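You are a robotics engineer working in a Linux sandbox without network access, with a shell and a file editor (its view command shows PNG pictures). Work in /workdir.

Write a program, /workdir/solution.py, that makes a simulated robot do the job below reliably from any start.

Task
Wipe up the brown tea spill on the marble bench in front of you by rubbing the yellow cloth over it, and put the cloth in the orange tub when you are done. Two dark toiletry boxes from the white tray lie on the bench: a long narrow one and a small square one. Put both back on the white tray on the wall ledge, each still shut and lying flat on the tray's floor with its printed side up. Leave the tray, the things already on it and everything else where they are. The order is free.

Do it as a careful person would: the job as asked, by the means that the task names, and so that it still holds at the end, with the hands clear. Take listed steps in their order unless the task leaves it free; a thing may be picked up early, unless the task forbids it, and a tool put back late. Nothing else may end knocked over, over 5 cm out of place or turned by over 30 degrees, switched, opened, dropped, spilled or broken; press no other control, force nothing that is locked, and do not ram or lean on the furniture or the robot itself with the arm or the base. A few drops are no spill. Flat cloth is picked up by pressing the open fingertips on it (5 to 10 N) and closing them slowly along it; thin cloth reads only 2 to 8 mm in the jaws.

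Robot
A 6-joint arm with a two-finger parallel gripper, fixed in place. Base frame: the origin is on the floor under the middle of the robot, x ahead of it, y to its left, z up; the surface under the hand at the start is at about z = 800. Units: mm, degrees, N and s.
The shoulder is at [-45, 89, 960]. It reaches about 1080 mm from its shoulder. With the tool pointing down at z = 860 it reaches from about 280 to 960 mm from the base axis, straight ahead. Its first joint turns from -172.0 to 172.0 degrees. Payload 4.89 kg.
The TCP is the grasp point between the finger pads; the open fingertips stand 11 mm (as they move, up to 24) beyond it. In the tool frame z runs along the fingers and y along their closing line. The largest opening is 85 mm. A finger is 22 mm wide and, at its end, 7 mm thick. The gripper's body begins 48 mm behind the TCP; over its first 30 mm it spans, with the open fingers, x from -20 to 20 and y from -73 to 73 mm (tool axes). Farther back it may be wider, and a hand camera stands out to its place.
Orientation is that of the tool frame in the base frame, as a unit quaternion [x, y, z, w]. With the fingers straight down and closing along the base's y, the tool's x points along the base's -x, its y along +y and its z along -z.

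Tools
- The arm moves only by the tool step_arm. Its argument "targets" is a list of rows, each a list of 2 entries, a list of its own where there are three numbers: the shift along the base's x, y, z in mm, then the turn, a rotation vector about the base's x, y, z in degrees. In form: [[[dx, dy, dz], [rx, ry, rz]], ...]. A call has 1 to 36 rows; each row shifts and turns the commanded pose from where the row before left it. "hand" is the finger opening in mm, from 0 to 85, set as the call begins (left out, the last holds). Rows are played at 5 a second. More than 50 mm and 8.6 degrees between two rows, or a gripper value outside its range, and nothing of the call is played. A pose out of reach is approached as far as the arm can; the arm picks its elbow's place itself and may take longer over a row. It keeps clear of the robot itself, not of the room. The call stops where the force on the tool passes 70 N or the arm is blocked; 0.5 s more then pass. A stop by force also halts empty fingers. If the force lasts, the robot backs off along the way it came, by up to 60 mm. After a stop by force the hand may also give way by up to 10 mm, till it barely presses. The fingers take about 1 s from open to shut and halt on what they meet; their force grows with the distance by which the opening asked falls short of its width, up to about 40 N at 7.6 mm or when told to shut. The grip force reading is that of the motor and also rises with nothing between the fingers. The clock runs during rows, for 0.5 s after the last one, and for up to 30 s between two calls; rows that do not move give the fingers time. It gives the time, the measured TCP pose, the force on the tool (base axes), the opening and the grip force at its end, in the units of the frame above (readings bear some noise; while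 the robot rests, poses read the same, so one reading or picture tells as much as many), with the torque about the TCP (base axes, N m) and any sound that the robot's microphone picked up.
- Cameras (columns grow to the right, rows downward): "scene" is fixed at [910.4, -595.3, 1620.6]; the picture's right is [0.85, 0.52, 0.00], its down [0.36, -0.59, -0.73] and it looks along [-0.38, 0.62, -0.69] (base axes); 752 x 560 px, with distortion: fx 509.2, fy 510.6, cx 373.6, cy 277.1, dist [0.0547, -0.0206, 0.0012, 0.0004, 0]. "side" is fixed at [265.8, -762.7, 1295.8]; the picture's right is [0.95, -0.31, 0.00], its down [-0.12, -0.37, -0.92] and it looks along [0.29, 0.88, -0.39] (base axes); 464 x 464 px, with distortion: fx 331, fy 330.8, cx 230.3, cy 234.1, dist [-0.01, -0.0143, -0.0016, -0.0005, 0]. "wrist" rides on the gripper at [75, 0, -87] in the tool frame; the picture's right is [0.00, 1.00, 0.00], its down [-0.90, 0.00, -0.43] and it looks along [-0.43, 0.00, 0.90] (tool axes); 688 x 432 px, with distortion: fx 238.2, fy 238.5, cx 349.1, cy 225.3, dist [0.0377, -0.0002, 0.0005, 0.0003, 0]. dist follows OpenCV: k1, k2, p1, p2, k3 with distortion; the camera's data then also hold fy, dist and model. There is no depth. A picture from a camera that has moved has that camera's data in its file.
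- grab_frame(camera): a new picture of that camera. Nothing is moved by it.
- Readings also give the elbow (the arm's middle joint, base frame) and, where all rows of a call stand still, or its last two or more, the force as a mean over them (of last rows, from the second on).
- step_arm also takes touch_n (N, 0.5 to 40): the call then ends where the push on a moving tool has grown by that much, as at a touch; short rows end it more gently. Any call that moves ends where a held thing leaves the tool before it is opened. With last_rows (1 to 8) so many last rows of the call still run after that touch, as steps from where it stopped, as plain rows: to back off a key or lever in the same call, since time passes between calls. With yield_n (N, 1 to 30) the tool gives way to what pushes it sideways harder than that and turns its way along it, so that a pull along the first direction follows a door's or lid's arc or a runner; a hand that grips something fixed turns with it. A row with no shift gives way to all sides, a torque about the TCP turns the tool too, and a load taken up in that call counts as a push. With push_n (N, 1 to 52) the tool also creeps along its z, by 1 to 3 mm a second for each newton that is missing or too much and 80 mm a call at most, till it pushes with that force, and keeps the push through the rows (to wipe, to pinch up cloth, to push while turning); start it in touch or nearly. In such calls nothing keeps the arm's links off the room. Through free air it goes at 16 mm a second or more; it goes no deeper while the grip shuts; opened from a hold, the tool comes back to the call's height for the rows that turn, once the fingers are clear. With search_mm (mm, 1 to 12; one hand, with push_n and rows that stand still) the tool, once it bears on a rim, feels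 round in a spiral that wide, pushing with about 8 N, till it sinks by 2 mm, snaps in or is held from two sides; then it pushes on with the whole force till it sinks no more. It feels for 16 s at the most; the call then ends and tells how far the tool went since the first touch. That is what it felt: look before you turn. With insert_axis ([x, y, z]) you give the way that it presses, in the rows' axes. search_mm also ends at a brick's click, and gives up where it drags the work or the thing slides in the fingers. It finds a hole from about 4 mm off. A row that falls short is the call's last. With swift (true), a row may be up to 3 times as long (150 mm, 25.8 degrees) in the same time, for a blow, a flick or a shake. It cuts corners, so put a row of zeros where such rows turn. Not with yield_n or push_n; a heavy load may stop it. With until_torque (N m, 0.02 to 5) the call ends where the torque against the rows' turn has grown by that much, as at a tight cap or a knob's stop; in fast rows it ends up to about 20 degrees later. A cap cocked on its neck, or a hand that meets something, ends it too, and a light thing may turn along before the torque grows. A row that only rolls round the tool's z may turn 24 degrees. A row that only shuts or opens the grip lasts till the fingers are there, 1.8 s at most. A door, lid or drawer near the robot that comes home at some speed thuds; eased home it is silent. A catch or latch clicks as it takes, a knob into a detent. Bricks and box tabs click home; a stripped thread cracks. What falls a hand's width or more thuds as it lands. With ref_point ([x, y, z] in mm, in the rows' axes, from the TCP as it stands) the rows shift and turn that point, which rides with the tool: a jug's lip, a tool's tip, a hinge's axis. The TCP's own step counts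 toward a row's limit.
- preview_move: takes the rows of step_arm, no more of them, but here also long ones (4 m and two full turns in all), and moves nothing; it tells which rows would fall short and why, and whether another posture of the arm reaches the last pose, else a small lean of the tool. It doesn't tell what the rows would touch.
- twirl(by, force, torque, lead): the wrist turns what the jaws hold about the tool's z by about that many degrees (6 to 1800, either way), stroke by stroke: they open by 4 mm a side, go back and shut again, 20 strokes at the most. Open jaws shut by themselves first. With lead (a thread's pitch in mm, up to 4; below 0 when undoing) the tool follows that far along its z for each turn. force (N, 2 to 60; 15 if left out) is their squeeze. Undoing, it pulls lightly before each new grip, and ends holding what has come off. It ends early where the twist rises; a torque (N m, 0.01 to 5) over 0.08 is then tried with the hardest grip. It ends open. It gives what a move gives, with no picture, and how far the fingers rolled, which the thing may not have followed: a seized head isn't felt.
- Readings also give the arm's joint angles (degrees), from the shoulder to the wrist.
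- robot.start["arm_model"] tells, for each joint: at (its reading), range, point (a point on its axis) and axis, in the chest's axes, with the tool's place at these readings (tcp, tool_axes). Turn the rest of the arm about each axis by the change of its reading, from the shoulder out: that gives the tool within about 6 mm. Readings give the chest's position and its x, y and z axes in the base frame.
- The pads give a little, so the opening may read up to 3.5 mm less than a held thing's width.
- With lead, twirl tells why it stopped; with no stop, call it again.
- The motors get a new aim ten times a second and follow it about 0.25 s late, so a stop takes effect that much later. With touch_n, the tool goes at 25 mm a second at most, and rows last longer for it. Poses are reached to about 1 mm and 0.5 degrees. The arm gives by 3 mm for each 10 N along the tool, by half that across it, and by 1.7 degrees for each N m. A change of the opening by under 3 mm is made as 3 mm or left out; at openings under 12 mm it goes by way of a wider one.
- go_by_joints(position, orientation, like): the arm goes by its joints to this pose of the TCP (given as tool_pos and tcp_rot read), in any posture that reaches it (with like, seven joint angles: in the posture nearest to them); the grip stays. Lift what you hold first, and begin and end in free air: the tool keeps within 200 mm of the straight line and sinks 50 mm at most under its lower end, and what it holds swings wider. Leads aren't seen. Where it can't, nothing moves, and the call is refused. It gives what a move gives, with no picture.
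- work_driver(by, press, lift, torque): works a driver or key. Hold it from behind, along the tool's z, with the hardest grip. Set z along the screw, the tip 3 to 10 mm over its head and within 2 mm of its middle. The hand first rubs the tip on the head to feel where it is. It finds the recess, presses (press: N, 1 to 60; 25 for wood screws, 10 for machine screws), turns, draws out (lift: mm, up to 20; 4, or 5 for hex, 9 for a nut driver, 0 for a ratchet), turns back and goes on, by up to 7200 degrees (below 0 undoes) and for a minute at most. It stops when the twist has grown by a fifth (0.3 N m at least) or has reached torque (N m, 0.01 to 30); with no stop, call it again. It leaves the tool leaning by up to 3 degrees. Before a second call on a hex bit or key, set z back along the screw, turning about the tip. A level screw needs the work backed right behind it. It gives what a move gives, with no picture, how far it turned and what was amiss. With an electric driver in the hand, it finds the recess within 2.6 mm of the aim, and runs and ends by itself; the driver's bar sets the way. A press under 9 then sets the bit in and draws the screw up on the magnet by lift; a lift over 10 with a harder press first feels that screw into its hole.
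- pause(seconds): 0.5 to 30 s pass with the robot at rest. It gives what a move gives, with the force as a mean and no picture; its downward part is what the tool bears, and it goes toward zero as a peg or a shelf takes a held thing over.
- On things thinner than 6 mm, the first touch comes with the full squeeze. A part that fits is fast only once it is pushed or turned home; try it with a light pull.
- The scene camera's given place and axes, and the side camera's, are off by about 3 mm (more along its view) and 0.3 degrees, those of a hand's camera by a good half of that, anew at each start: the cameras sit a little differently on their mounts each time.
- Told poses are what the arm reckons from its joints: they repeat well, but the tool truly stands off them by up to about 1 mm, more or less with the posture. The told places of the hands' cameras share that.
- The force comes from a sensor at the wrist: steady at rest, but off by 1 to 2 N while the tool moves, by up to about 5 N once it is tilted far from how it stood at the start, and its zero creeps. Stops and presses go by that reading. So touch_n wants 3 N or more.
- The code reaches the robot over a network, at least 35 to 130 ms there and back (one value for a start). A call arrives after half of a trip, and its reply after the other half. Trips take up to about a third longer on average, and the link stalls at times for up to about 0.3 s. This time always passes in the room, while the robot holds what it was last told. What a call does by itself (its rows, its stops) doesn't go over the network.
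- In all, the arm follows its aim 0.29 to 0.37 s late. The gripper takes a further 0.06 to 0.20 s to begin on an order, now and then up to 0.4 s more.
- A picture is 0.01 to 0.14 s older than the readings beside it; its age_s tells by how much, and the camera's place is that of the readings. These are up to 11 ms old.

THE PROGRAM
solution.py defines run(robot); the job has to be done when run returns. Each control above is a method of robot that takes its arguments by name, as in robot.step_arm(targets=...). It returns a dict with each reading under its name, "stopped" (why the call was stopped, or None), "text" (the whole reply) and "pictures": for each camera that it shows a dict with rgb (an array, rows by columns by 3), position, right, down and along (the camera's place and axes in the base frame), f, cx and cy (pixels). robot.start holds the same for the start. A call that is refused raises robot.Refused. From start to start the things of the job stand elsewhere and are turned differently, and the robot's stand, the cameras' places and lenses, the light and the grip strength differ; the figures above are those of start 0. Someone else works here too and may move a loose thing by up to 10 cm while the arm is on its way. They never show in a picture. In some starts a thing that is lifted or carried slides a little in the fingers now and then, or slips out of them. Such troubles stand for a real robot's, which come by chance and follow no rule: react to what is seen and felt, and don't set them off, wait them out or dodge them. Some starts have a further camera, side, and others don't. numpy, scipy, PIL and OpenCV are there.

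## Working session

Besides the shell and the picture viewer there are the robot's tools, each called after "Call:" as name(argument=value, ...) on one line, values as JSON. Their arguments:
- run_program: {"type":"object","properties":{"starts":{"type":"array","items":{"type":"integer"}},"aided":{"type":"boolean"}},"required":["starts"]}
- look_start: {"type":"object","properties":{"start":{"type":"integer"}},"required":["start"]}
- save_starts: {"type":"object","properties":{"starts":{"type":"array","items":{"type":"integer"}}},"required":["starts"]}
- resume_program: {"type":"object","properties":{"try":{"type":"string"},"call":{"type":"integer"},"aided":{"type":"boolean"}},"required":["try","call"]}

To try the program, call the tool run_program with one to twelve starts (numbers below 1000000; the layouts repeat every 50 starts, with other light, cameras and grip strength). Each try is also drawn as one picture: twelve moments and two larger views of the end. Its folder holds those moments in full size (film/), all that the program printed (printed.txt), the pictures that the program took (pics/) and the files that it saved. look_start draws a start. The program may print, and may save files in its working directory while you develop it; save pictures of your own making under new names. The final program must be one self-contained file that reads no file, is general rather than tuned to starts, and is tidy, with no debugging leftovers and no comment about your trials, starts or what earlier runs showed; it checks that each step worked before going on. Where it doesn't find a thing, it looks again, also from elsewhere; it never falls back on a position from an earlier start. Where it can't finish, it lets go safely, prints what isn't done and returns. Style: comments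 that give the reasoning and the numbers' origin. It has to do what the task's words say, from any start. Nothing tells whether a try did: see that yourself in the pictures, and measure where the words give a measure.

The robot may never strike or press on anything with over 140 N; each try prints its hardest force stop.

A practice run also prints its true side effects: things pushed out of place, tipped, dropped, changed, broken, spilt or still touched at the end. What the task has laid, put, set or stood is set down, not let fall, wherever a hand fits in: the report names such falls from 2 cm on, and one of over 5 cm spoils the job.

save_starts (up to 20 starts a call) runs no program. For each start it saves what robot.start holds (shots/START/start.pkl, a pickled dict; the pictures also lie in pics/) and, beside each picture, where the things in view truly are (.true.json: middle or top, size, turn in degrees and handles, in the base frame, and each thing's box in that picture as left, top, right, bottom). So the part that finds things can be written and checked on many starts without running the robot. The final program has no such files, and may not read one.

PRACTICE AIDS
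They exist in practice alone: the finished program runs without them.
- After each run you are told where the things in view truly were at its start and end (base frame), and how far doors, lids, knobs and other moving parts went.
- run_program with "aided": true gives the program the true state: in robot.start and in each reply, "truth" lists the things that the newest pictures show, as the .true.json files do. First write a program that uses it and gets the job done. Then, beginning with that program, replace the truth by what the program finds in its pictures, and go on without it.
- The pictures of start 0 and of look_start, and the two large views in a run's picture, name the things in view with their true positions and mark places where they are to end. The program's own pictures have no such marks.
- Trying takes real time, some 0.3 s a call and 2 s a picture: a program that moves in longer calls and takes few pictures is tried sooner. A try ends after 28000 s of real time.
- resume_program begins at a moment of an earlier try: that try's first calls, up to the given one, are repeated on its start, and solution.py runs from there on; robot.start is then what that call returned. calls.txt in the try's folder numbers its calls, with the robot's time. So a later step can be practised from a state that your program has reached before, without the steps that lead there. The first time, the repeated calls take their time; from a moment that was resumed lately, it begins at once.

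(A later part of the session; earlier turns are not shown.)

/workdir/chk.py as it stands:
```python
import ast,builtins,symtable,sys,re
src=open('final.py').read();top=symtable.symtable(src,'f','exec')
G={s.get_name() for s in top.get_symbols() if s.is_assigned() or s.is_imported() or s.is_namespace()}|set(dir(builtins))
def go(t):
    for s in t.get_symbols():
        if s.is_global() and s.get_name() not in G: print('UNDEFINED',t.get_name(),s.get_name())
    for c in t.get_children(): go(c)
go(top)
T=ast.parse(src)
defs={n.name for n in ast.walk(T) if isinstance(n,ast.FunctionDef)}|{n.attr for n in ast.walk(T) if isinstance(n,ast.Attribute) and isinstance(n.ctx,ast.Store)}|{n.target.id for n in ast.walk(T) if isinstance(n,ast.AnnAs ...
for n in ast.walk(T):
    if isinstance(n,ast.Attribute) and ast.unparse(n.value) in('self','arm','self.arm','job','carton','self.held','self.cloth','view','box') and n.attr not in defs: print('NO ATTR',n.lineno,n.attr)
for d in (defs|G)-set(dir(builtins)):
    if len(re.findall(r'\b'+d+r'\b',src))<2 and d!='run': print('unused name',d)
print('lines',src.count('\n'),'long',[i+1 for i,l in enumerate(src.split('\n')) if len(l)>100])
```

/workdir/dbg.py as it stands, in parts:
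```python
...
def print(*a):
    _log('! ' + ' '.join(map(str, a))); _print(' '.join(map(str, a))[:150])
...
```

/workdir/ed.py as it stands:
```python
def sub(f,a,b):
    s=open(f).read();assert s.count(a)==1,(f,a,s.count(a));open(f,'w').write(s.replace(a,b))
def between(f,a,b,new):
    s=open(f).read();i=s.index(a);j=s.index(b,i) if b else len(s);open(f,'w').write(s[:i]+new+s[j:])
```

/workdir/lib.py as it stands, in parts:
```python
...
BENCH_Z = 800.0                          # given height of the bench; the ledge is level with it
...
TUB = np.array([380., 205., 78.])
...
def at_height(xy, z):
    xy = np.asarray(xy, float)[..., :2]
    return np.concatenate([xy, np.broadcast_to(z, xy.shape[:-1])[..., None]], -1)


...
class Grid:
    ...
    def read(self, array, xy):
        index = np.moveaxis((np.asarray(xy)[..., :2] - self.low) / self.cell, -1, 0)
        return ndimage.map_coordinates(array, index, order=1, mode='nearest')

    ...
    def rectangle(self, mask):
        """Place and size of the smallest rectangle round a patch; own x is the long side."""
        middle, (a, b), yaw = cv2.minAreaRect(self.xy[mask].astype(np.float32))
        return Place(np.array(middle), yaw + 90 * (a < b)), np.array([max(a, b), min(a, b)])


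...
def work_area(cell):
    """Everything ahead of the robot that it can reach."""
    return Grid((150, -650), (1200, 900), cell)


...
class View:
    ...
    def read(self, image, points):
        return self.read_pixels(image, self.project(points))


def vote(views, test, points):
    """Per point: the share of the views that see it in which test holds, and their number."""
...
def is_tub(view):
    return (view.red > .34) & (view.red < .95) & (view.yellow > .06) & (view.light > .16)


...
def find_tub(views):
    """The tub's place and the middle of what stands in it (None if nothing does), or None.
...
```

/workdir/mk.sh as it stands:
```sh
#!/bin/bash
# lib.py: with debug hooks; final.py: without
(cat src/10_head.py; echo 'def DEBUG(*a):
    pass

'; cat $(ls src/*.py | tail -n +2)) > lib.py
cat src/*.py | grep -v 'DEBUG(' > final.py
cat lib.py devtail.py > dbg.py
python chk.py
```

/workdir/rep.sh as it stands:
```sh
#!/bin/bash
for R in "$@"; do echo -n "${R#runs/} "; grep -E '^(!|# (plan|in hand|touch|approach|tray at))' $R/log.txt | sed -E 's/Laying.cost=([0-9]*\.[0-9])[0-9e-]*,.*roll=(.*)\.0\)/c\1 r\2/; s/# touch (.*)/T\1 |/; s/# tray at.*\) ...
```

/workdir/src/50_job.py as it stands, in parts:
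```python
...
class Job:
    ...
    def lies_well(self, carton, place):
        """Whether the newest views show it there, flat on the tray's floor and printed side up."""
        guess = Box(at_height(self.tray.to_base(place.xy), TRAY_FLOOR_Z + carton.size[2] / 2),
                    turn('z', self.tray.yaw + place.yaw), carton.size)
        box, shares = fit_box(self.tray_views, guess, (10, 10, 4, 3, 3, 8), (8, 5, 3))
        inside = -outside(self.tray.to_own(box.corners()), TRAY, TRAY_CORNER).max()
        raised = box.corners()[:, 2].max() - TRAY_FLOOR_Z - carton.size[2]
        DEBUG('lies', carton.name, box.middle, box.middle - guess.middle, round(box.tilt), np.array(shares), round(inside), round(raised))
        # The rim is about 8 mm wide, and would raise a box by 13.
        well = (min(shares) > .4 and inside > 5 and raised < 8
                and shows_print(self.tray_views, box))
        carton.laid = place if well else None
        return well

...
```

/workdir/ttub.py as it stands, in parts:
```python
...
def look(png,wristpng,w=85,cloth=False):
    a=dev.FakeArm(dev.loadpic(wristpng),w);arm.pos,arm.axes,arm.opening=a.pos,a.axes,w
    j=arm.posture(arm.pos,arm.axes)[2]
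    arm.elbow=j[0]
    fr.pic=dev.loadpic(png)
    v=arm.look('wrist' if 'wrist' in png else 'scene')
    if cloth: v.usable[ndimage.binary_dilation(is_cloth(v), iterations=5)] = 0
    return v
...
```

Call:
run_program(starts=[30,35,80,85,135,83])

```text
start 30: the program ran to its end; ended at 237 s after 121 calls; force stops 0; side effects: none; picture: runs/021_start30/film.png
truly, at the start (base frame, mm): microfibre cloth middle [375.0, 402.0, 811.0], its own corners [[290.0, 431.0, 803.0], [297.0, 414.0, 806.0], [284.0, 403.0, 804.0], [292.0, 428.0, 821.0]], 30% lying open; cleaning tub middle [694.0, 441.0, 841.0], turned -47.0 degrees; soap box middle [570.0, -160.0, 808.0], turned -90.0 degrees; amenity tray middle [999.0, 1.0, 808.0], turned 90.0 degrees; dental kit box middle [430.0, -200.0, 810.0], turned -90.0 degrees; nail brush middle [595.0, 80.0, 817.0], turned -96.0 degrees; basin plug middle [590.0, 165.0, 813.0], turned -90.0 degrees; toilet cloth middle [573.0, 259.0, 812.0], its own corners [[526.0, 316.0, 803.0], [521.0, 307.0, 808.0], [505.0, 299.0, 810.0], [524.0, 316.0, 820.0]], 28% lying open; sponge middle [680.0, 95.0, 816.0]; dental kit box flap middle [430.0, -104.0, 810.0], turned to 0.0 degrees (shut 0.0, open 88.0); glass cloth middle [645.0, -47.0, 811.0], its own corners [[584.0, 14.0, 803.0], [580.0, 3.0, 808.0], [566.0, -6.0, 811.0], [587.0, 15.0, 818.0]], 28% lying open
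truly, at the end (base frame, mm): microfibre cloth middle [735.0, 396.0, 826.0], its own corners [[687.0, 396.0, 808.0], [666.0, 404.0, 815.0], [654.0, 392.0, 816.0], [664.0, 418.0, 831.0]], 24% lying open; cleaning tub middle [694.0, 441.0, 841.0], turned -47.0 degrees; soap box middle [1007.0, -79.0, 811.0], turned -52.0 degrees; amenity tray middle [999.0, 1.0, 808.0], turned 90.0 degrees; dental kit box middle [1003.0, 29.0, 813.0], turned -60.0 degrees; shower cap box middle [948.0, -19.0, 811.0], turned 86.0 degrees; shower cap box flap middle [946.0, -46.0, 811.0], turned to 0.0 degrees (shut 0.0, open 88.0); lid middle [933.0, -115.0, 813.0], turned 90.0 degrees; soap box flap middle [990.0, -58.0, 811.0], turned to 0.0 degrees (shut 0.0, open 88.0); shampoo miniature middle [955.0, -115.0, 814.0], turned 90.0 degrees; dental kit box flap middle [955.0, 112.0, 813.0], turned to 0.0 degrees (shut 0.0, open 88.0); sponge middle [680.0, 95.0, 816.0]; glass cloth middle [645.0, -47.0, 811.0], its own corners [[584.0, 14.0, 803.0], [580.0, 3.0, 808.0], [566.0, -6.0, 811.0], [587.0, 15.0, 818.0]], 28% lying open; lid middle [690.0, -230.0, 849.0], turned -90.0 degrees; bath gel miniature middle [690.0, -230.0, 827.0], turned -90.0 degrees; nail brush middle [595.0, 80.0, 817.0], turned -96.0 degrees
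truly, parts that move: dental kit box flap turns from 0 (shut) to 88 (open) degrees: 0 at the start, 0 to 0 on the way, 0 at the end; spray trigger turns from 0 (shut) to 20 (open) degrees: -0 at the start, -0 to -0 on the way, -0 at the end; soap box flap turns from 0 (shut) to 88 (open) degrees: 0 at the start, 0 to 0 on the way, 0 at the end; basin tap lever turns from 0 (shut) to 25 (open) degrees: -0 at the start, -0 to -0 on the way, -0 at the end; tap collar turns from -45 (shut) to 45 (open) degrees: -0 at the start, -0 to -0 on the way, -0 at the end; shower cap box flap turns from 0 (shut) to 88 (open) degrees: 0 at the start, 0 to 0 on the way, 0 at the end; hose stop cock turns from 0 (shut) to 90 (open) degrees: 0 at the start, 0 to 0 on the way, 0 at the end
All done.

start 35: the program ran to its end; ended at 294 s after 147 calls; force stops 0; side effects: none; picture: runs/021_start35/film.png
truly, at the start (base frame, mm): microfibre cloth middle [375.0, 502.0, 811.0], its own corners [[290.0, 531.0, 803.0], [297.0, 514.0, 806.0], [284.0, 503.0, 804.0], [292.0, 528.0, 821.0]], 30% lying open; cleaning tub middle [694.0, 541.0, 841.0], turned -47.0 degrees; soap box middle [570.0, -60.0, 808.0], turned -90.0 degrees; amenity tray middle [1045.0, 279.0, 808.0], turned -82.0 degrees; dental kit box middle [430.0, -100.0, 810.0], turned -90.0 degrees; dental kit box flap middle [430.0, -4.0, 810.0], turned to 0.0 degrees (shut 0.0, open 88.0)
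truly, at the end (base frame, mm): microfibre cloth middle [737.0, 507.0, 824.0], its own corners [[684.0, 507.0, 808.0], [665.0, 517.0, 818.0], [652.0, 503.0, 817.0], [662.0, 525.0, 834.0]], 26% lying open; cleaning tub middle [694.0, 541.0, 841.0], turned -47.0 degrees; soap box middle [1064.0, 205.0, 811.0], turned -106.0 degrees; amenity tray middle [1045.0, 279.0, 808.0], turned -82.0 degrees; dental kit box middle [1018.0, 295.0, 813.0], turned 84.0 degrees; sponge middle [680.0, 195.0, 816.0]; dental kit box flap middle [1007.0, 199.0, 813.0], turned to 0.0 degrees (shut 0.0, open 88.0); nail brush middle [595.0, 180.0, 817.0], turned -96.0 degrees; soap box flap middle [1071.0, 231.0, 811.0], turned to 0.0 degrees (shut 0.0, open 88.0); basin plug middle [590.0, 265.0, 813.0], turned -90.0 degrees; light switch middle [1123.0, 203.0, 1315.0], turned to 9.0 degrees (shut -9.0, open 9.0); glass cloth middle [645.0, 53.0, 811.0], its own corners [[584.0, 114.0, 803.0], [580.0, 103.0, 808.0], [566.0, 94.0, 811.0], [587.0, 115.0, 818.0]], 28% lying open; fan switch middle [1123.0, 175.0, 1313.0], turned to -9.0 degrees (shut -9.0, open 9.0); shower cap box middle [1092.0, 306.0, 811.0], turned -87.0 degrees; toilet cloth middle [573.0, 359.0, 812.0], its own corners [[526.0, 416.0, 803.0], [521.0, 407.0, 808.0], [505.0, 399.0, 810.0], [524.0, 416.0, 820.0]], 28% lying open; shampoo miniature middle [1073.0, 399.0, 814.0], turned -82.0 degrees
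truly, parts that move: dental kit box flap turns from 0 (shut) to 88 (open) degrees: 0 at the start, 0 to 0 on the way, 0 at the end; spray trigger turns from 0 (shut) to 20 (open) degrees: -0 at the start, -0 to -0 on the way, -0 at the end; soap box flap turns from 0 (shut) to 88 (open) degrees: 0 at the start, 0 to 0 on the way, 0 at the end; basin tap lever turns from 0 (shut) to 25 (open) degrees: -0 at the start, -0 to -0 on the way, -0 at the end; tap collar turns from -45 (shut) to 45 (open) degrees: -0 at the start, -0 to -0 on the way, -0 at the end; shower cap box flap turns from 0 (shut) to 88 (open) degrees: 0 at the start, 0 to 0 on the way, 0 at the end; light switch turns from -9 (shut) to 9 (open) degrees: 9 at the start, 9 to 9 on the way, 9 at the end; fan switch turns from -9 (shut) to 9 (open) degrees: -9 at the start, -9 to -9 on the way, -9 at the end
All done.

start 80: the program ran to its end; ended at 254 s after 121 calls; force stops 0; side effects: none; picture: runs/021_start80/film.png
truly, at the start (base frame, mm): microfibre cloth middle [375.0, 402.0, 811.0], its own corners [[290.0, 431.0, 803.0], [297.0, 414.0, 806.0], [284.0, 403.0, 804.0], [292.0, 428.0, 821.0]], 30% lying open; cleaning tub middle [694.0, 441.0, 841.0], turned -47.0 degrees; soap box middle [570.0, -160.0, 808.0], turned -90.0 degrees; amenity tray middle [999.0, 1.0, 808.0], turned 90.0 degrees; dental kit box middle [430.0, -200.0, 810.0], turned -90.0 degrees; lid middle [690.0, -230.0, 849.0], turned -90.0 degrees; lid middle [685.0, -270.0, 849.0], turned -90.0 degrees; tumbler middle [595.0, -280.0, 846.0], turned -90.0 degrees; bath gel miniature middle [690.0, -230.0, 827.0], turned -90.0 degrees; soap wrapper middle [634.0, -219.0, 807.0], its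 own corners [[605.0, -194.0, 800.0], [604.0, -243.0, 800.0], [664.0, -244.0, 800.0], [665.0, -196.0, 800.0]], 70% lying open; soap box flap middle [570.0, -133.0, 808.0], turned to 0.0 degrees (shut 0.0, open 88.0); measuring jug middle [626.0, -380.0, 873.0], turned 180.0 degrees; lotion miniature middle [685.0, -270.0, 827.0], turned -90.0 degrees; glass cloth middle [645.0, -47.0, 811.0], its own corners [[584.0, 14.0, 803.0], [580.0, 3.0, 808.0], [566.0, -6.0, 811.0], [587.0, 15.0, 818.0]], 28% lying open; soap wrapper middle [702.0, -311.0, 807.0], its own corners [[680.0, -343.0, 800.0], [729.0, -339.0, 800.0], [723.0, -279.0, 800.0], [675.0, -283.0, 800.0]], 69% lying open; dental kit box flap middle [430.0, -104.0, 810.0], turned to 0.0 degrees (shut 0.0, open 88.0)
truly, at the end (base frame, mm): microfibre cloth middle [731.0, 407.0, 824.0], its own corners [[682.0, 407.0, 808.0], [660.0, 420.0, 815.0], [645.0, 406.0, 815.0], [657.0, 429.0, 832.0]], 26% lying open; cleaning tub middle [694.0, 441.0, 841.0], turned -47.0 degrees; soap box middle [965.0, 77.0, 811.0], turned 1.0 degrees; amenity tray middle [999.0, 1.0, 808.0], turned 90.0 degrees; dental kit box middle [1019.0, 23.0, 813.0], turned 76.0 degrees; shower cap box middle [949.0, -20.0, 811.0], turned 85.0 degrees; shower cap box flap middle [946.0, -47.0, 811.0], turned to 0.0 degrees (shut 0.0, open 88.0); lid middle [933.0, -115.0, 813.0], turned 90.0 degrees; soap box flap middle [938.0, 77.0, 811.0], turned to 0.0 degrees (shut 0.0, open 88.0); shampoo miniature middle [955.0, -115.0, 813.0], turned 90.0 degrees; dental kit box flap middle [996.0, -69.0, 813.0], turned to 0.0 degrees (shut 0.0, open 88.0); sponge middle [680.0, 95.0, 816.0]; glass cloth middle [645.0, -47.0, 811.0], its own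 corners [[584.0, 14.0, 803.0], [580.0, 3.0, 808.0], [566.0, -6.0, 811.0], [587.0, 15.0, 818.0]], 28% lying open; lid middle [690.0, -230.0, 849.0], turned -90.0 degrees; fan switch middle [1123.0, 75.0, 1313.0], turned to -9.0 degrees (shut -9.0, open 9.0); light switch middle [1123.0, 103.0, 1315.0], turned to 9.0 degrees (shut -9.0, open 9.0)
truly, parts that move: soap box flap turns from 0 (shut) to 88 (open) degrees: 0 at the start, 0 to 0 on the way, 0 at the end; dental kit box flap turns from 0 (shut) to 88 (open) degrees: 0 at the start, 0 to 0 on the way, 0 at the end; spray trigger turns from 0 (shut) to 20 (open) degrees: -0 at the start, -0 to -0 on the way, -0 at the end; toilet lid turns from 0 (shut) to 54 (open) degrees: -0 at the start, -0 to -0 on the way, -0 at the end; basin tap lever turns from 0 (shut) to 25 (open) degrees: -0 at the start, -0 to -0 on the way, -0 at the end; tap collar turns from -45 (shut) to 45 (open) degrees: -0 at the start, -0 to -0 on the way, -0 at the end; shower cap box flap turns from 0 (shut) to 88 (open) degrees: 0 at the start, 0 to 0 on the way, 0 at the end; fan switch turns from -9 (shut) to 9 (open) degrees: -9 at the start, -9 to -9 on the way, -9 at the end
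All done.

start 85: the program ran to its end; ended at 240 s after 120 calls; force stops 0; side effects: none; picture: runs/021_start85/film.png
truly, at the start (base frame, mm): microfibre cloth middle [375.0, 502.0, 811.0], its own corners [[290.0, 531.0, 803.0], [297.0, 514.0, 806.0], [284.0, 503.0, 804.0], [292.0, 528.0, 821.0]], 30% lying open; cleaning tub middle [694.0, 541.0, 841.0], turned -47.0 degrees; soap box middle [570.0, -60.0, 808.0], turned -90.0 degrees; amenity tray middle [1045.0, 279.0, 808.0], turned -82.0 degrees; dental kit box middle [430.0, -100.0, 810.0], turned -90.0 degrees; measuring jug middle [626.0, -280.0, 873.0], turned 180.0 degrees; tumbler middle [595.0, -180.0, 846.0], turned -90.0 degrees; lid middle [685.0, -170.0, 849.0], turned -90.0 degrees; lid middle [690.0, -130.0, 849.0], turned -90.0 degrees; lotion miniature middle [685.0, -170.0, 827.0], turned -90.0 degrees; soap wrapper middle [634.0, -119.0, 807.0], its own corners [[605.0, -94.0, 800.0], [604.0, -143.0, 800.0], [664.0, -144.0, 800.0], [665.0, -96.0, 800.0]], 70% lying open; bath gel miniature middle [690.0, -130.0, 827.0], turned -90.0 degrees; soap wrapper middle [702.0, -211.0, 807.0], its own corners [[680.0, -243.0, 800.0], [729.0, -239.0, 800.0], [723.0, -179.0, 800.0], [675.0, -183.0, 800.0]], 69% lying open; soap box flap middle [570.0, -33.0, 808.0], turned to 0.0 degrees (shut 0.0, open 88.0); dental kit box flap middle [430.0, -4.0, 810.0], turned to 0.0 degrees (shut 0.0, open 88.0); glass cloth middle [645.0, 53.0, 811.0], its own corners [[584.0, 114.0, 803.0], [580.0, 103.0, 808.0], [566.0, 94.0, 811.0], [587.0, 115.0, 818.0]], 28% lying open
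truly, at the end (base frame, mm): microfibre cloth middle [736.0, 507.0, 824.0], its own corners [[701.0, 507.0, 808.0], [667.0, 528.0, 813.0], [652.0, 512.0, 813.0], [664.0, 532.0, 829.0]], 25% lying open; cleaning tub middle [694.0, 541.0, 841.0], turned -47.0 degrees; soap box middle [1067.0, 204.0, 811.0], turned -105.0 degrees; amenity tray middle [1045.0, 279.0, 808.0], turned -82.0 degrees; dental kit box middle [1031.0, 282.0, 813.0], turned 76.0 degrees; sponge middle [680.0, 195.0, 816.0]; dental kit box flap middle [1007.0, 189.0, 813.0], turned to 0.0 degrees (shut 0.0, open 88.0); nail brush middle [595.0, 180.0, 817.0], turned -96.0 degrees; soap box flap middle [1074.0, 230.0, 811.0], turned to 0.0 degrees (shut 0.0, open 88.0); basin plug middle [590.0, 265.0, 813.0], turned -90.0 degrees; light switch middle [1123.0, 203.0, 1315.0], turned to 9.0 degrees (shut -9.0, open 9.0); glass cloth middle [645.0, 53.0, 811.0], its own corners [[584.0, 114.0, 803.0], [580.0, 103.0, 808.0], [566.0, 94.0, 811.0], [587.0, 115.0, 818.0]], 28% lying open; shower cap box middle [1092.0, 306.0, 811.0], turned -87.0 degrees; fan switch middle [1123.0, 175.0, 1313.0], turned to -9.0 degrees (shut -9.0, open 9.0); shower cap box flap middle [1091.0, 333.0, 811.0], turned to 0.0 degrees (shut 0.0, open 88.0); toilet cloth middle [573.0, 359.0, 812.0], its own corners [[526.0, 416.0, 803.0], [521.0, 407.0, 808.0], [505.0, 399.0, 810.0], [524.0, 416.0, 820.0]], 28% lying open
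truly, parts that move: soap box flap turns from 0 (shut) to 88 (open) degrees: 0 at the start, 0 to 0 on the way, 0 at the end; dental kit box flap turns from 0 (shut) to 88 (open) degrees: 0 at the start, 0 to 0 on the way, 0 at the end; spray trigger turns from 0 (shut) to 20 (open) degrees: -0 at the start, -0 to -0 on the way, -0 at the end; basin tap lever turns from 0 (shut) to 25 (open) degrees: -0 at the start, -0 to -0 on the way, -0 at the end; tap collar turns from -45 (shut) to 45 (open) degrees: -0 at the start, -0 to -0 on the way, -0 at the end; shower cap box flap turns from 0 (shut) to 88 (open) degrees: 0 at the start, 0 to 0 on the way, 0 at the end; light switch turns from -9 (shut) to 9 (open) degrees: 9 at the start, 9 to 9 on the way, 9 at the end; fan switch turns from -9 (shut) to 9 (open) degrees: -9 at the start, -9 to -9 on the way, -9 at the end
All done.

start 135: the program ran to its end; ended at 246 s after 120 calls; force stops 0; side effects: none; picture: runs/021_start135/film.png
truly, at the start (base frame, mm): microfibre cloth middle [375.0, 502.0, 811.0], its own corners [[290.0, 531.0, 803.0], [297.0, 514.0, 806.0], [284.0, 503.0, 804.0], [292.0, 528.0, 821.0]], 30% lying open; cleaning tub middle [694.0, 541.0, 841.0], turned -47.0 degrees; soap box middle [570.0, -60.0, 808.0], turned -90.0 degrees; amenity tray middle [1045.0, 279.0, 808.0], turned -82.0 degrees; dental kit box middle [430.0, -100.0, 810.0], turned -90.0 degrees; nail brush middle [595.0, 180.0, 817.0], turned -96.0 degrees; basin plug middle [590.0, 265.0, 813.0], turned -90.0 degrees; sponge middle [680.0, 195.0, 816.0]; glass cloth middle [645.0, 53.0, 811.0], its own corners [[584.0, 114.0, 803.0], [580.0, 103.0, 808.0], [566.0, 94.0, 811.0],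 [587.0, 115.0, 818.0]], 28% lying open; toilet cloth middle [573.0, 359.0, 812.0], its own corners [[526.0, 416.0, 803.0], [521.0, 407.0, 808.0], [505.0, 399.0, 810.0], [524.0, 416.0, 820.0]], 28% lying open; dental kit box flap middle [430.0, -4.0, 810.0], turned to 0.0 degrees (shut 0.0, open 88.0); soap box flap middle [570.0, -33.0, 808.0], turned to 0.0 degrees (shut 0.0, open 88.0)
truly, at the end (base frame, mm): microfibre cloth middle [734.0, 498.0, 826.0], its own corners [[691.0, 502.0, 808.0], [667.0, 517.0, 813.0], [652.0, 502.0, 814.0], [663.0, 524.0, 828.0]], 24% lying open; cleaning tub middle [694.0, 541.0, 841.0], turned -47.0 degrees; soap box middle [1066.0, 199.0, 811.0], turned -105.0 degrees; amenity tray middle [1045.0, 279.0, 808.0], turned -82.0 degrees; dental kit box middle [1030.0, 284.0, 813.0], turned 76.0 degrees; sponge middle [680.0, 195.0, 816.0]; dental kit box flap middle [1007.0, 191.0, 813.0], turned to 0.0 degrees (shut 0.0, open 88.0); nail brush middle [595.0, 180.0, 817.0], turned -96.0 degrees; soap box flap middle [1073.0, 225.0, 811.0], turned to 0.0 degrees (shut 0.0, open 88.0); basin plug middle [590.0, 265.0, 813.0], turned -90.0 degrees; light switch middle [1123.0, 203.0, 1315.0], turned to 9.0 degrees (shut -9.0, open 9.0); glass cloth middle [645.0, 53.0, 811.0], its own corners [[584.0, 114.0, 803.0], [580.0, 103.0, 808.0], [566.0, 94.0, 811.0], [587.0, 115.0, 818.0]], 28% lying open; fan switch middle [1123.0, 175.0, 1313.0], turned to -9.0 degrees (shut -9.0, open 9.0); shower cap box middle [1092.0, 306.0, 811.0], turned -87.0 degrees; toilet cloth middle [573.0, 359.0, 812.0], its own corners [[526.0, 416.0, 803.0], [521.0, 407.0, 808.0], [505.0, 399.0, 810.0], [524.0, 416.0, 820.0]], 28% lying open; shampoo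 miniature middle [1073.0, 399.0, 814.0], turned -82.0 degrees
truly, parts that move: dental kit box flap turns from 0 (shut) to 88 (open) degrees: 0 at the start, 0 to 0 on the way, 0 at the end; soap box flap turns from 0 (shut) to 88 (open) degrees: 0 at the start, -0.1 to 0 on the way, 0 at the end; spray trigger turns from 0 (shut) to 20 (open) degrees: -0 at the start, -0 to -0 on the way, -0 at the end; basin tap lever turns from 0 (shut) to 25 (open) degrees: -0 at the start, -0 to -0 on the way, -0 at the end; tap collar turns from -45 (shut) to 45 (open) degrees: -0 at the start, -0 to -0 on the way, -0 at the end; shower cap box flap turns from 0 (shut) to 88 (open) degrees: 0 at the start, 0 to 0 on the way, 0 at the end; light switch turns from -9 (shut) to 9 (open) degrees: 9 at the start, 9 to 9 on the way, 9 at the end; fan switch turns from -9 (shut) to 9 (open) degrees: -9 at the start, -9 to -9 on the way, -9 at the end
All done.

start 83: the program ran to its end; ended at 245 s after 120 calls; force stops 0; side effects: none; picture: runs/021_start83/film.png
truly, at the start (base frame, mm): microfibre cloth middle [325.0, 452.0, 811.0], its own corners [[240.0, 482.0, 803.0], [247.0, 464.0, 806.0], [234.0, 453.0, 804.0], [242.0, 478.0, 821.0]], 30% lying open; cleaning tub middle [644.0, 491.0, 841.0], turned -47.0 degrees; soap box middle [520.0, -110.0, 808.0], turned -90.0 degrees; amenity tray middle [935.0, 85.0, 808.0], turned -75.0 degrees; dental kit box middle [380.0, -150.0, 810.0], turned -90.0 degrees; lid middle [640.0, -180.0, 849.0], turned -90.0 degrees; lid middle [635.0, -220.0, 849.0], turned -90.0 degrees; tumbler middle [545.0, -230.0, 846.0], turned -90.0 degrees; measuring jug middle [576.0, -330.0, 873.0], turned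 180.0 degrees; bath gel miniature middle [640.0, -180.0, 827.0], turned -90.0 degrees; soap wrapper middle [584.0, -169.0, 807.0], its own corners [[555.0, -144.0, 800.0], [554.0, -193.0, 800.0], [614.0, -194.0, 800.0], [615.0, -146.0, 800.0]], 70% lying open; lotion miniature middle [635.0, -220.0, 827.0], turned -90.0 degrees; soap wrapper middle [652.0, -261.0, 807.0], its own corners [[630.0, -293.0, 800.0], [679.0, -289.0, 800.0], [673.0, -229.0, 800.0], [625.0, -233.0, 800.0]], 69% lying open; glass cloth middle [595.0, 3.0, 811.0], its own corners [[534.0, 64.0, 803.0], [530.0, 53.0, 808.0], [516.0, 44.0, 811.0], [537.0, 65.0, 818.0]], 28% lying open; nail brush middle [545.0, 130.0, 817.0], turned -96.0 degrees; sponge middle [630.0, 145.0, 816.0]
truly, at the end (base frame, mm): microfibre cloth middle [683.0, 445.0, 827.0], its own corners [[647.0, 439.0, 808.0], [618.0, 458.0, 811.0], [604.0, 443.0, 812.0], [614.0, 468.0, 827.0]], 23% lying open; cleaning tub middle [644.0, 491.0, 841.0], turned -47.0 degrees; soap box middle [983.0, 17.0, 811.0], turned 14.0 degrees; amenity tray middle [935.0, 85.0, 808.0], turned -75.0 degrees; dental kit box middle [915.0, 67.0, 813.0], turned 97.0 degrees; dental kit box flap middle [926.0, -28.0, 813.0], turned to 0.0 degrees (shut 0.0, open 88.0); soap box flap middle [957.0, 10.0, 811.0], turned to 0.0 degrees (shut 0.0, open 88.0); shower cap box middle [979.0, 117.0, 811.0], turned -80.0 degrees; shower cap box flap middle [974.0, 144.0, 811.0], turned to 0.0 degrees (shut 0.0, open 88.0); shampoo miniature middle [949.0, 208.0, 813.0], turned -76.0 degrees; fan switch middle [1073.0, 125.0, 1313.0], turned to -9.0 degrees (shut -9.0, open 9.0); lid middle [971.0, 213.0, 813.0], turned -76.0 degrees; light switch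 middle [1073.0, 153.0, 1315.0], turned to 9.0 degrees (shut -9.0, open 9.0); sponge middle [630.0, 145.0, 816.0]; glass cloth middle [595.0, 3.0, 811.0], its own corners [[534.0, 64.0, 803.0], [530.0, 53.0, 808.0], [516.0, 44.0, 811.0], [537.0, 65.0, 818.0]], 28% lying open; lid middle [640.0, -180.0, 849.0], turned -90.0 degrees
truly, parts that move: dental kit box flap turns from 0 (shut) to 88 (open) degrees: 0 at the start, 0 to 0 on the way, 0 at the end; soap box flap turns from 0 (shut) to 88 (open) degrees: 0 at the start, 0 to 0 on the way, 0 at the end; spray trigger turns from 0 (shut) to 20 (open) degrees: -0 at the start, -0 to -0 on the way, -0 at the end; basin tap lever turns from 0 (shut) to 25 (open) degrees: -0 at the start, -0 to -0 on the way, -0 at the end; tap collar turns from -45 (shut) to 45 (open) degrees: -0 at the start, -0 to -0 on the way, -0 at the end; shower cap box flap turns from 0 (shut) to 88 (open) degrees: 0 at the start, 0 to 0 on the way, 0 at the end; fan switch turns from -9 (shut) to 9 (open) degrees: -9 at the start, -9 to -9 on the way, -9 at the end; light switch turns from -9 (shut) to 9 (open) degrees: 9 at the start, 9 to 9 on the way, 9 at the end
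All done.
```

```bash
cd /workdir && ./rep.sh runs/021_*; grep -n -E '^(#|!)' runs/021_start35/log.txt | grep -v -E '# (grip|print|box)' | sed 's/np.float64//g; s/np.float32//g' | cut -c1-170
```

```text
021_start135 t0.86 (2, 30, 0) c10.1 r-14 [[.92, .92], [.91, .91]] T2.5 | t0.87 (0, 30, 0) c3.8 r14 [[.79, .79], [.55, .54]] T6.0 | t0.87 ! All done. 
021_start30 t0.91 (2, 20, 0) c3.8 r7 [[.91, .91], [.79, .79]] T1.8 | t0.9 (0, 20, 0) c0.7 r0 [[.96, .96], [.97, .97]] T0.2 | t0.91 ! All done. 
021_start35 t0.86 (2, 30, 0) c9.5 r-14 [[.86, .86], [.81, .82]] T7.9 | t0.88 (0, 30, 0) c3.4 r14 [[.82, .82], [.59, .59]] T5.5 | t0.89 ! All done. 
021_start80 t0.92 (2, 10, 0) c3.1 r-14 [[.82, .82], [.83, .83]] T5.1 | t0.92 (3, 10, 0) c0.1 r0 [[.91, .91], [.9, .9]] T9.9 | t0.94 ! All done. 
021_start83 t0.92 (2, 0, 0) c0.1 r0 [[.97, .97], [.86, .85]] T-.5 | t0.92 (3, 10, 0) c0.1 r0 [[.97, .97], [.73, .73]] T-.5 | t0.93 ! All done. 
021_start85 t0.86 (2, 30, 0) c9.6 r-14 [[.88, .88], [.86, .85]] T3.6 | t0.86 (0, 30, 0) c4.0 r14 [[.81, .81], [.54, .53]] T6.2 | t0.87 ! All done. 
11:# pinch (Place(xy=([371.5, 500.9]), yaw=135.0), ([147.1, 113.1])) Place(xy=([371.5, 500.9]), yaw=135.0) 800.0 85.0
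39:# tea left 0
46:# tub Place(xy=([695, 540]), yaw=138) [623.7 625.9] (Place(xy=([695, 540]), yaw=135), ([640. , 628.4]))
54:# cloth in tub 10656 10656
55:# tray [0.63, 0.06, 0.05, 0.33, 0.11, -0.01]
64:# tray [0.82, 0.82, 0.27, 0.33, 0.03, 0.06, 0.03]
65:# tray at Place(xy=([1044.5,  281. ]), yaw=98.0) 0.86 [1.  1.1 0.5]
96:# plan (2, 30, 0) Laying(cost=9.551839336297867, place=Place(xy=([18., 28.]), yaw=-15.0), roll=-14.0)
100:# hover [-0.5 -0.2 -0.7] 0.3 [1. 1.]
111:# approach [[0.86, 0.86], [0.81, 0.82]]
113:# touch 7.9
132:# tray [0.88, 0.88, 0.31, 0.14, 0.36, 0.08, 0.2]
133:# tray at Place(xy=([1044.5,  281. ]), yaw=98.0) 0.88 [0. 0. 0.]
134:# lies long box [1017.2  296.1  812.9] [ 2.9  1.2 -0.1] 17 [1. 1.] 24 4
152:# plan (0, 30, 0) Laying(cost=3.471269428888527, place=Place(xy=([-78.,  -8.]), yaw=-112.5), roll=14.0)
156:# hover [-1.4  0.   1.2] 0.3 [1. 1.]
167:# approach [[0.82, 0.82], [0.59, 0.59]]
169:# touch 5.5
188:# tray [0.89, 0.89, 0.31, 0.34, 0.23, 0.07, 0.04]
189:# tray at Place(xy=([1044.5,  281. ]), yaw=98.0) 0.89 [0. 0. 0.]
190:# lies square box [1064.9  206.7  811.3] [1.6 1.8 0.3] 3 [0.9 1. ] 31 2
192:# lies long box [1017.3  296.3  812.8] [ 3.   1.4 -0.2] 17 [1. 1.] 24 4
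194:! All done.
```

```bash
cd /workdir && sed -n '104,131p' runs/021_start35/log.txt | cut -c1-200; grep -h '# lies' runs/021*/log.txt runs/010*/log.txt | awk '{print $NF}' | sort -n | uniq -c | tr '\n' ';'
```

```text
8 {} -> 177.0 [430.3, -88.0, 1100.2] [0.8, 0.3, -0.8] w28.8 f15.9 b119  
25 {} -> 182.7 [827.1, 230.0, 1100.2] [-1.7, -0.2, -0.3] w28.8 f16.2 b67  
5 {} -> 184.4 [865.2, 240.4, 995.5] [-1.2, -0.2, -1.2] w28.8 f16.3 b68  
look wrist
4 {} -> 186.1 [826.6, 228.6, 1098.9] [-1.2, -0.1, -1.1] w28.8 f16.3 b68  
12 {} -> 189.2 [1009.6, 284.0, 875.5] [-1.3, 0.2, -0.9] w28.8 f16.6 b23  
look wrist
# approach [[0.86, 0.86], [0.81, 0.82]]
19 {'touch_n': 4.0} -> 194.6 [1009.6, 283.8, 837.4] [-1.1, -0.2, 0.1] w28.8 f16.3 b25 stopped in row 16: the force on the tool changed by as much as was asked; the commanded po 
# touch 7.9
4 {'hand': 40.0} -> 196.5 [1009.6, 283.8, 837.4] [-1.6, 0.0, -0.2] w40.0 f0.0 b25  
4 {} -> 198.0 [1009.6, 284.1, 881.8] [-1.4, -0.1, -0.8] w40.0 f0.1 b23  
10 {} -> 200.7 [826.7, 229.7, 1099.3] [-0.9, 0.1, -1.0] w40.0 f0.1 b68  
6 {'hand': 85.0} -> 202.6 [821.0, 242.1, 1100.9] [-0.2, -0.2, 0.6] w84.8 f0.0 b31  
1 {'hand': 85.0, 'touch_n': 6.0} -> 204.2 [829.8, 244.4, 1079.9] [-0.6, -0.3, 0.6] w84.8 f0.1 b31  
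look wrist
1 {} -> 205.4 [820.3, 240.9, 1100.1] [0.3, 0.0, -0.1] w84.8 f0.0 b31  
9 {'hand': 85.0} -> 207.9 [848.4, 112.9, 1099.8] [-0.6, -0.2, 0.1] w84.8 f0.0 b43  
1 {'hand': 85.0, 'touch_n': 6.0} -> 209.5 [857.6, 113.6, 1080.1] [-0.4, 0.1, 0.2] w84.8 f0.0 b43  
look wrist
1 {} -> 210.6 [848.0, 112.2, 1099.4] [-0.2, 0.3, -0.3] w84.8 f0.1 b43  
6 {'hand': 85.0} -> 212.4 [777.7, 337.7, 1100.5] [-0.2, 0.4, 0.1] w84.8 f0.1 b43  
1 {'hand': 85.0, 'touch_n': 6.0} -> 214.1 [786.9, 341.5, 1080.8] [-0.4, -0.2, 0.6] w84.8 f0.1 b43  
look wrist
1 {} -> 215.1 [777.7, 336.6, 1098.7] [-0.4, 0.1, 0.2] w84.8 f0.1 b44  
9 {'hand': 85.0} -> 217.6 [828.4, 219.8, 1100.6] [-0.4, 0.3, 0.1] w84.8 f0.1 b31  
1 {'hand': 85.0, 'touch_n': 6.0} -> 219.2 [838.1, 222.4, 1080.0] [-0.1, 0.0, 0.5] w84.8 f0.0 b32  
look wrist
      1 -3;      6 -1;      5 0;     11 1;      7 2;      4 3;      3 4;      3 5;      1 6;      1 8;
```

View /workdir/runs/021_start35/film.png

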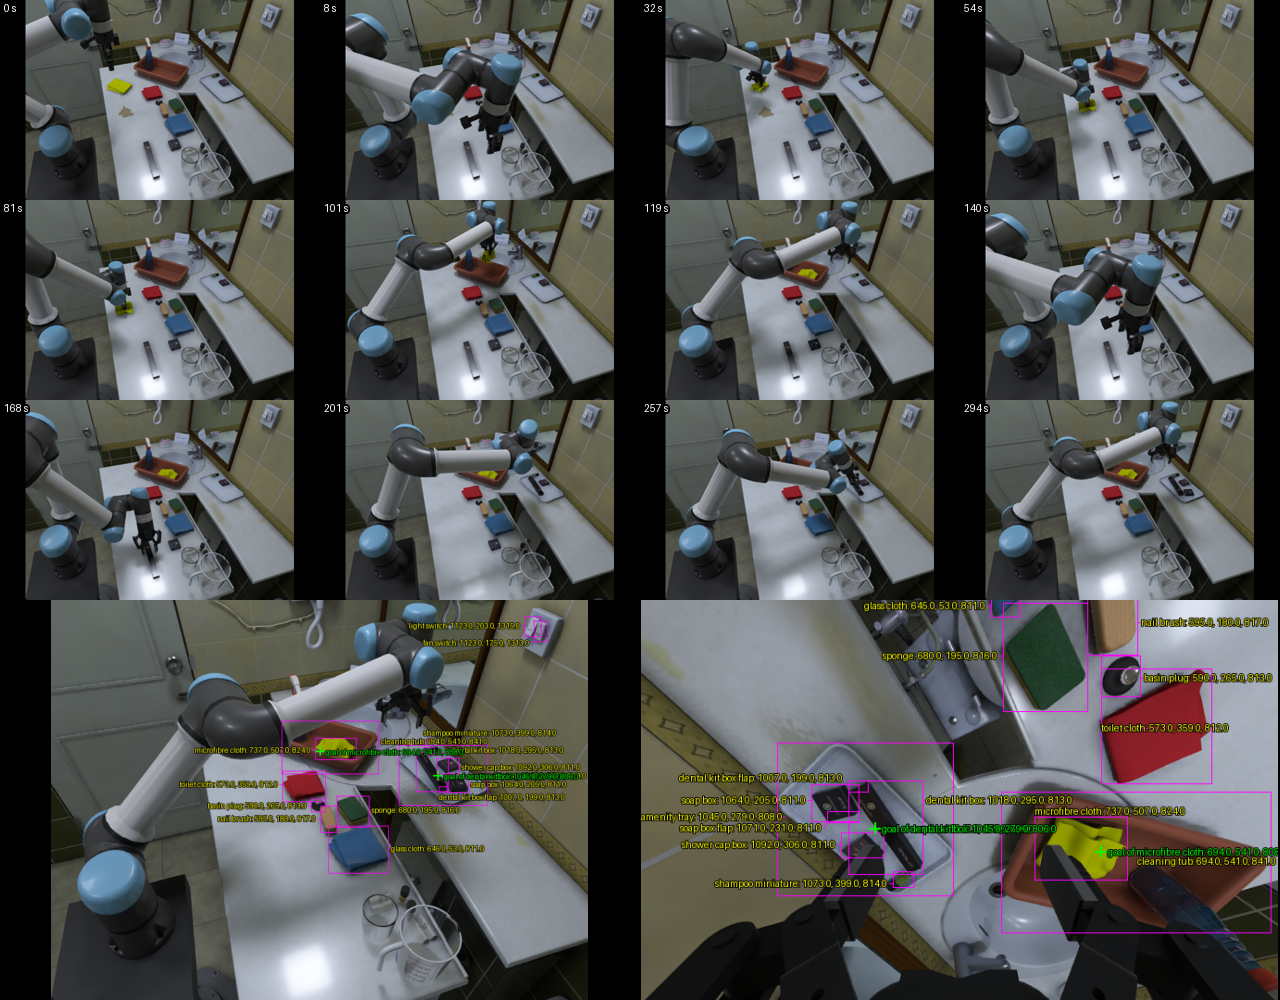

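```bash
cd /workdir && sed -n '65,95p' runs/021_start35/log.txt | grep -v '# grip' | cut -c1-110; cat > t1.py <<'E'
from ttub import *
R='runs/021_start35'
fs=sorted(glob.glob(R+'/pics/*.png'));i=[k for k,f in enumerate(fs) if 'scene' in f][4]
print(fs[i:i+5])
vs=[look(fs[i],fs[i-1])]+[look(f,f) for f in fs[i+1:i+4]]+[look(fs[i+4],fs[i+3])]
print(find_tub(vs))
grid=work_area(5);P=at_height(grid.xy,BENCH_Z+TUB[2]);ims=[]
for v in vs:
    rgb,seen=v.read(v.rgb,P);t,_=v.read(is_tub(v),P)
    im=np.clip(rgb[...,::-1]*170,0,255).astype(np.uint8);im[~seen]//=4
    im[(t>.5)&seen,1]=220
    ims.append(im)
s,c=vote(vs,is_tub,P);im=np.dstack([s*255,s*255,np.where(c>0,s*255,90)]).astype(np.uint8);ims.append(im)
cv2.imwrite('v/a.png',cv2.resize(np.vstack([np.hstack(ims[:3]),np.hstack(ims[3:])]),None,fx=1.5,fy=1.5))
E
python t1.py
```

```text
# tray at Place(xy=([1044.5,  281. ]), yaw=98.0) 0.86 [1.  1.1 0.5]
# box long box [852.7 439.3 814.7] 40 1 [0.5 0.7]
# print [0, 0, 1]
look scene
12 {'hand': 85.0} -> 133.4 [460.1, 460.1, 1129.7] [0.6, -0.4, 0.4] w85.2 f0.0 b69  
look wrist
9 {'hand': 85.0} -> 136.9 [458.4, 120.9, 1129.7] [0.8, -0.2, 0.3] w85.2 f0.1 b97  
look wrist
9 {'hand': 85.0} -> 139.6 [458.6, -221.2, 1129.5] [0.2, -0.6, -0.1] w85.2 f0.1 b93  
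look wrist
look scene
# box long box [827.  426.6 801.4] 43 0 [0.3 0.4]
# box long box [431.9 -98.3 810.6] 90 3 [0.9 0.6]
# print [397, 566, 0]
# box long box [853.7 431.9 824.9] 40 1 [0.6 0.7]
# box long box [ 432.4 -133.4  799.3] 89 1 [0.5 0.7]
7 {'hand': 85.0} -> 144.9 [509.9, 41.4, 1109.8] [0.6, -1.4, 0.1] w85.2 f0.1 b95  
look wrist
4 {'hand': 85.0} -> 146.6 [410.9, -53.5, 1110.7] [0.6, -0.6, 0.2] w85.2 f0.2 b107  
look wrist
5 {'hand': 85.0} -> 149.3 [570.6, -142.5, 1110.2] [0.2, -0.4, 0.4] w85.2 f0.1 b84  
look wrist
4 {'hand': 85.0} -> 150.9 [469.5, -238.6, 1109.4] [0.5, -0.3, 0.3] w85.2 f0.1 b93  
look wrist
# box long box [430.2 -98.9 810.6] 90 6 [0.9 0.8]
# print [594, 351, 425, 0]
# box long box [ 173.6 -122.7  809.4] 90 1 [0.3 0.8]
['runs/021_start35/pics/077_scene.png', 'runs/021_start35/pics/079_wrist.png', 'runs/021_start35/pics/082_wrist.png', 'runs/021_start35/pics/084_wrist.png', 'runs/021_start35/pics/085_scene.png']
None
```

View /workdir/v/a.png

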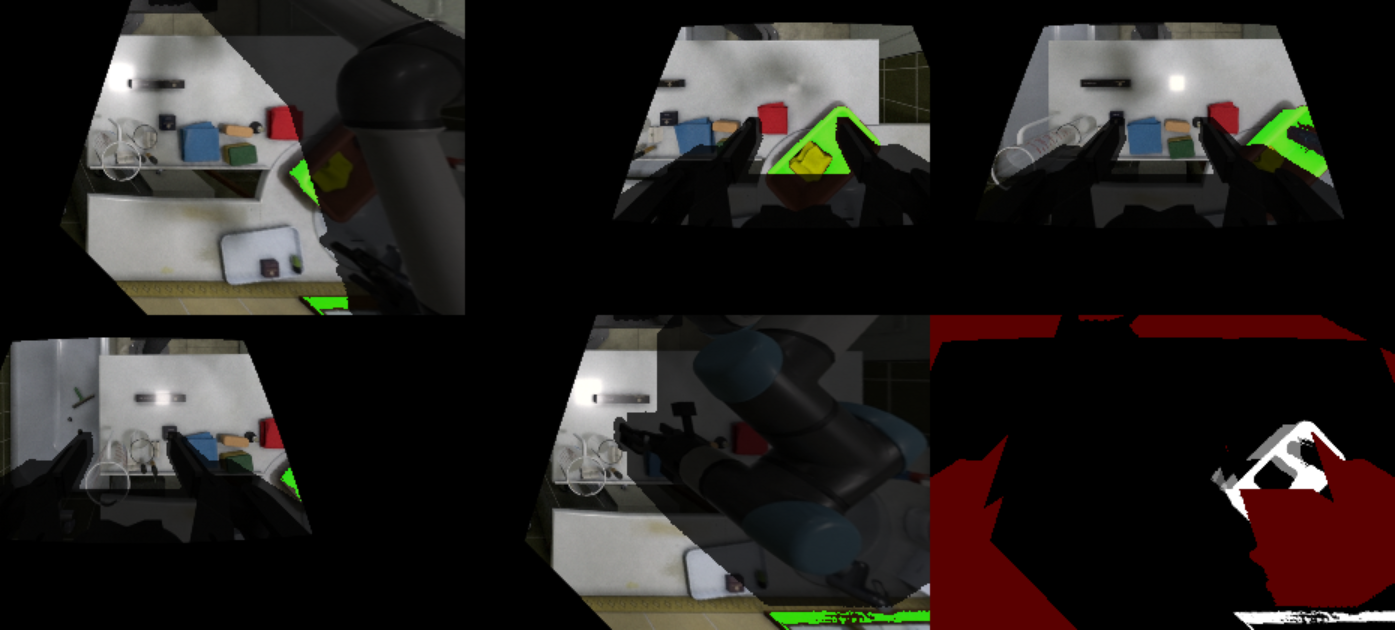

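```bash
cd /workdir && grep '# lies' runs/0{0[5-9],1,2}*/log.txt | awk '$NF>=4' | sed 's/runs.//; s/.log.txt:# lies//' | cut -c1-120; echo; grep -h '# lies' runs/0{0[5-9],1,2}*/log.txt | wc -l
```

```text
021_start135 long box [1029.9  284.9  814. ] [1.6 0.2 1. ] 22 [0.8 0.9] 22 6
021_start135 square box [1065.9  200.9  813.2] [0.8 1.9 2.2] 5 [0.9 0.9] 25 5
021_start135 long box [1029.5  285.1  814.6] [0.7 0.4 1.6] 23 [0.8 0.9] 21 8
021_start35 long box [1017.2  296.1  812.9] [ 2.9  1.2 -0.1] 17 [1. 1.] 24 4
021_start35 long box [1017.3  296.3  812.8] [ 3.   1.4 -0.2] 17 [1. 1.] 24 4
021_start85 long box [1031.7  282.2  812.9] [ 3.4 -1.1 -0.1] 18 [0.9 1. ] 24 5
021_start85 square box [1068.2  203.9  813. ] [-0.1 -0.1  2. ] 6 [0.9 1. ] 30 5
021_start85 long box [1032.2  282.1  812. ] [ 3.4 -1.1 -1. ] 20 [0.9 0.9] 24 4

108
```

```bash
cd /workdir && grep -h '# lies' runs/0{0[5-9],1,2}*/log.txt | awk '{print $(NF-1)}' | sort -n | head -8 | tr '\n' ' '; python - <<'E'
from ed import *
sub('src/50_job.py','''        # The rim is about 8 mm wide, and would raise a box by 13.
        well = (min(shares) > .4 and inside > 5 and raised < 8
''','''        # The flat floor begins 14 mm inside the edge, and the lowest thing on it would raise a
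        # box by 16 mm; the limits leave the views an error of 4 to 5.
        well = (min(shares) > .4 and inside > 10 and raised < 11
''')
E
./mk.sh; echo; for k in 'hover' 'approach'; do grep -h "# $k" runs/0{09,1,2}*/log.txt | python -c "
import sys,re
v=[]
for l in sys.stdin:
    s=l[l.rindex('['):] if 'hover' in l else l
    v.append(min(map(float,re.findall(r'-?\d+\.\d*',s))))
print('$k',sorted(v)[:14])"; done;  grep -h "# cloth in tub" runs/0{09,1,2}*/log.txt | awk '{printf "%d/%d ",$5,$6}'
```

```text
-6 -6 -6 -6 -6 -6 -6 -6 lines 1413 long []

hover [0.0, 0.0, 0.0, 0.4, 0.5, 0.6, 0.6, 0.6, 0.7, 0.7, 0.7, 0.7, 0.8, 0.8]
approach [0.53, 0.54, 0.55, 0.55, 0.59, 0.62, 0.67, 0.67, 0.72, 0.72, 0.72, 0.73, 0.73, 0.74]
8736/8736 10304/10304 9472/9472 9120/9120 8976/8976 9760/9760 8960/8960 8912/8912 8720/8720 9120/9120 6496/10032 10016/10016 0/14224 0/14272 0/14128 0/14112 0/14160 0/14080 0/7136 0/7168 0/5824 0/5744 0/5840 0/5808 6496/9888 10112/10112 0/13904 0/13984 0/14304 0/14240 0/14208 0/13584 0/7296 0/7552 8416/8416 0/12528 9200/9200 5584/9952 12816/12816 6624/10144 9872/9872 0/13248 0/13248 0/13232 0/13264 0/13248 0/13232 0/7056 0/7104 0/7008 0/6944 0/7040 0/7040 0/12992 11648/11648 0/12256 9904/9904 8432/13024 12480/12480 0/11120 9312/9312 0/12160 10592/10592 0/8880 9168/9168 0/13264 11760/11760 9824/9824 9488/9488 10656/10656 9856/9856 9152/9152 10080/10080 
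```

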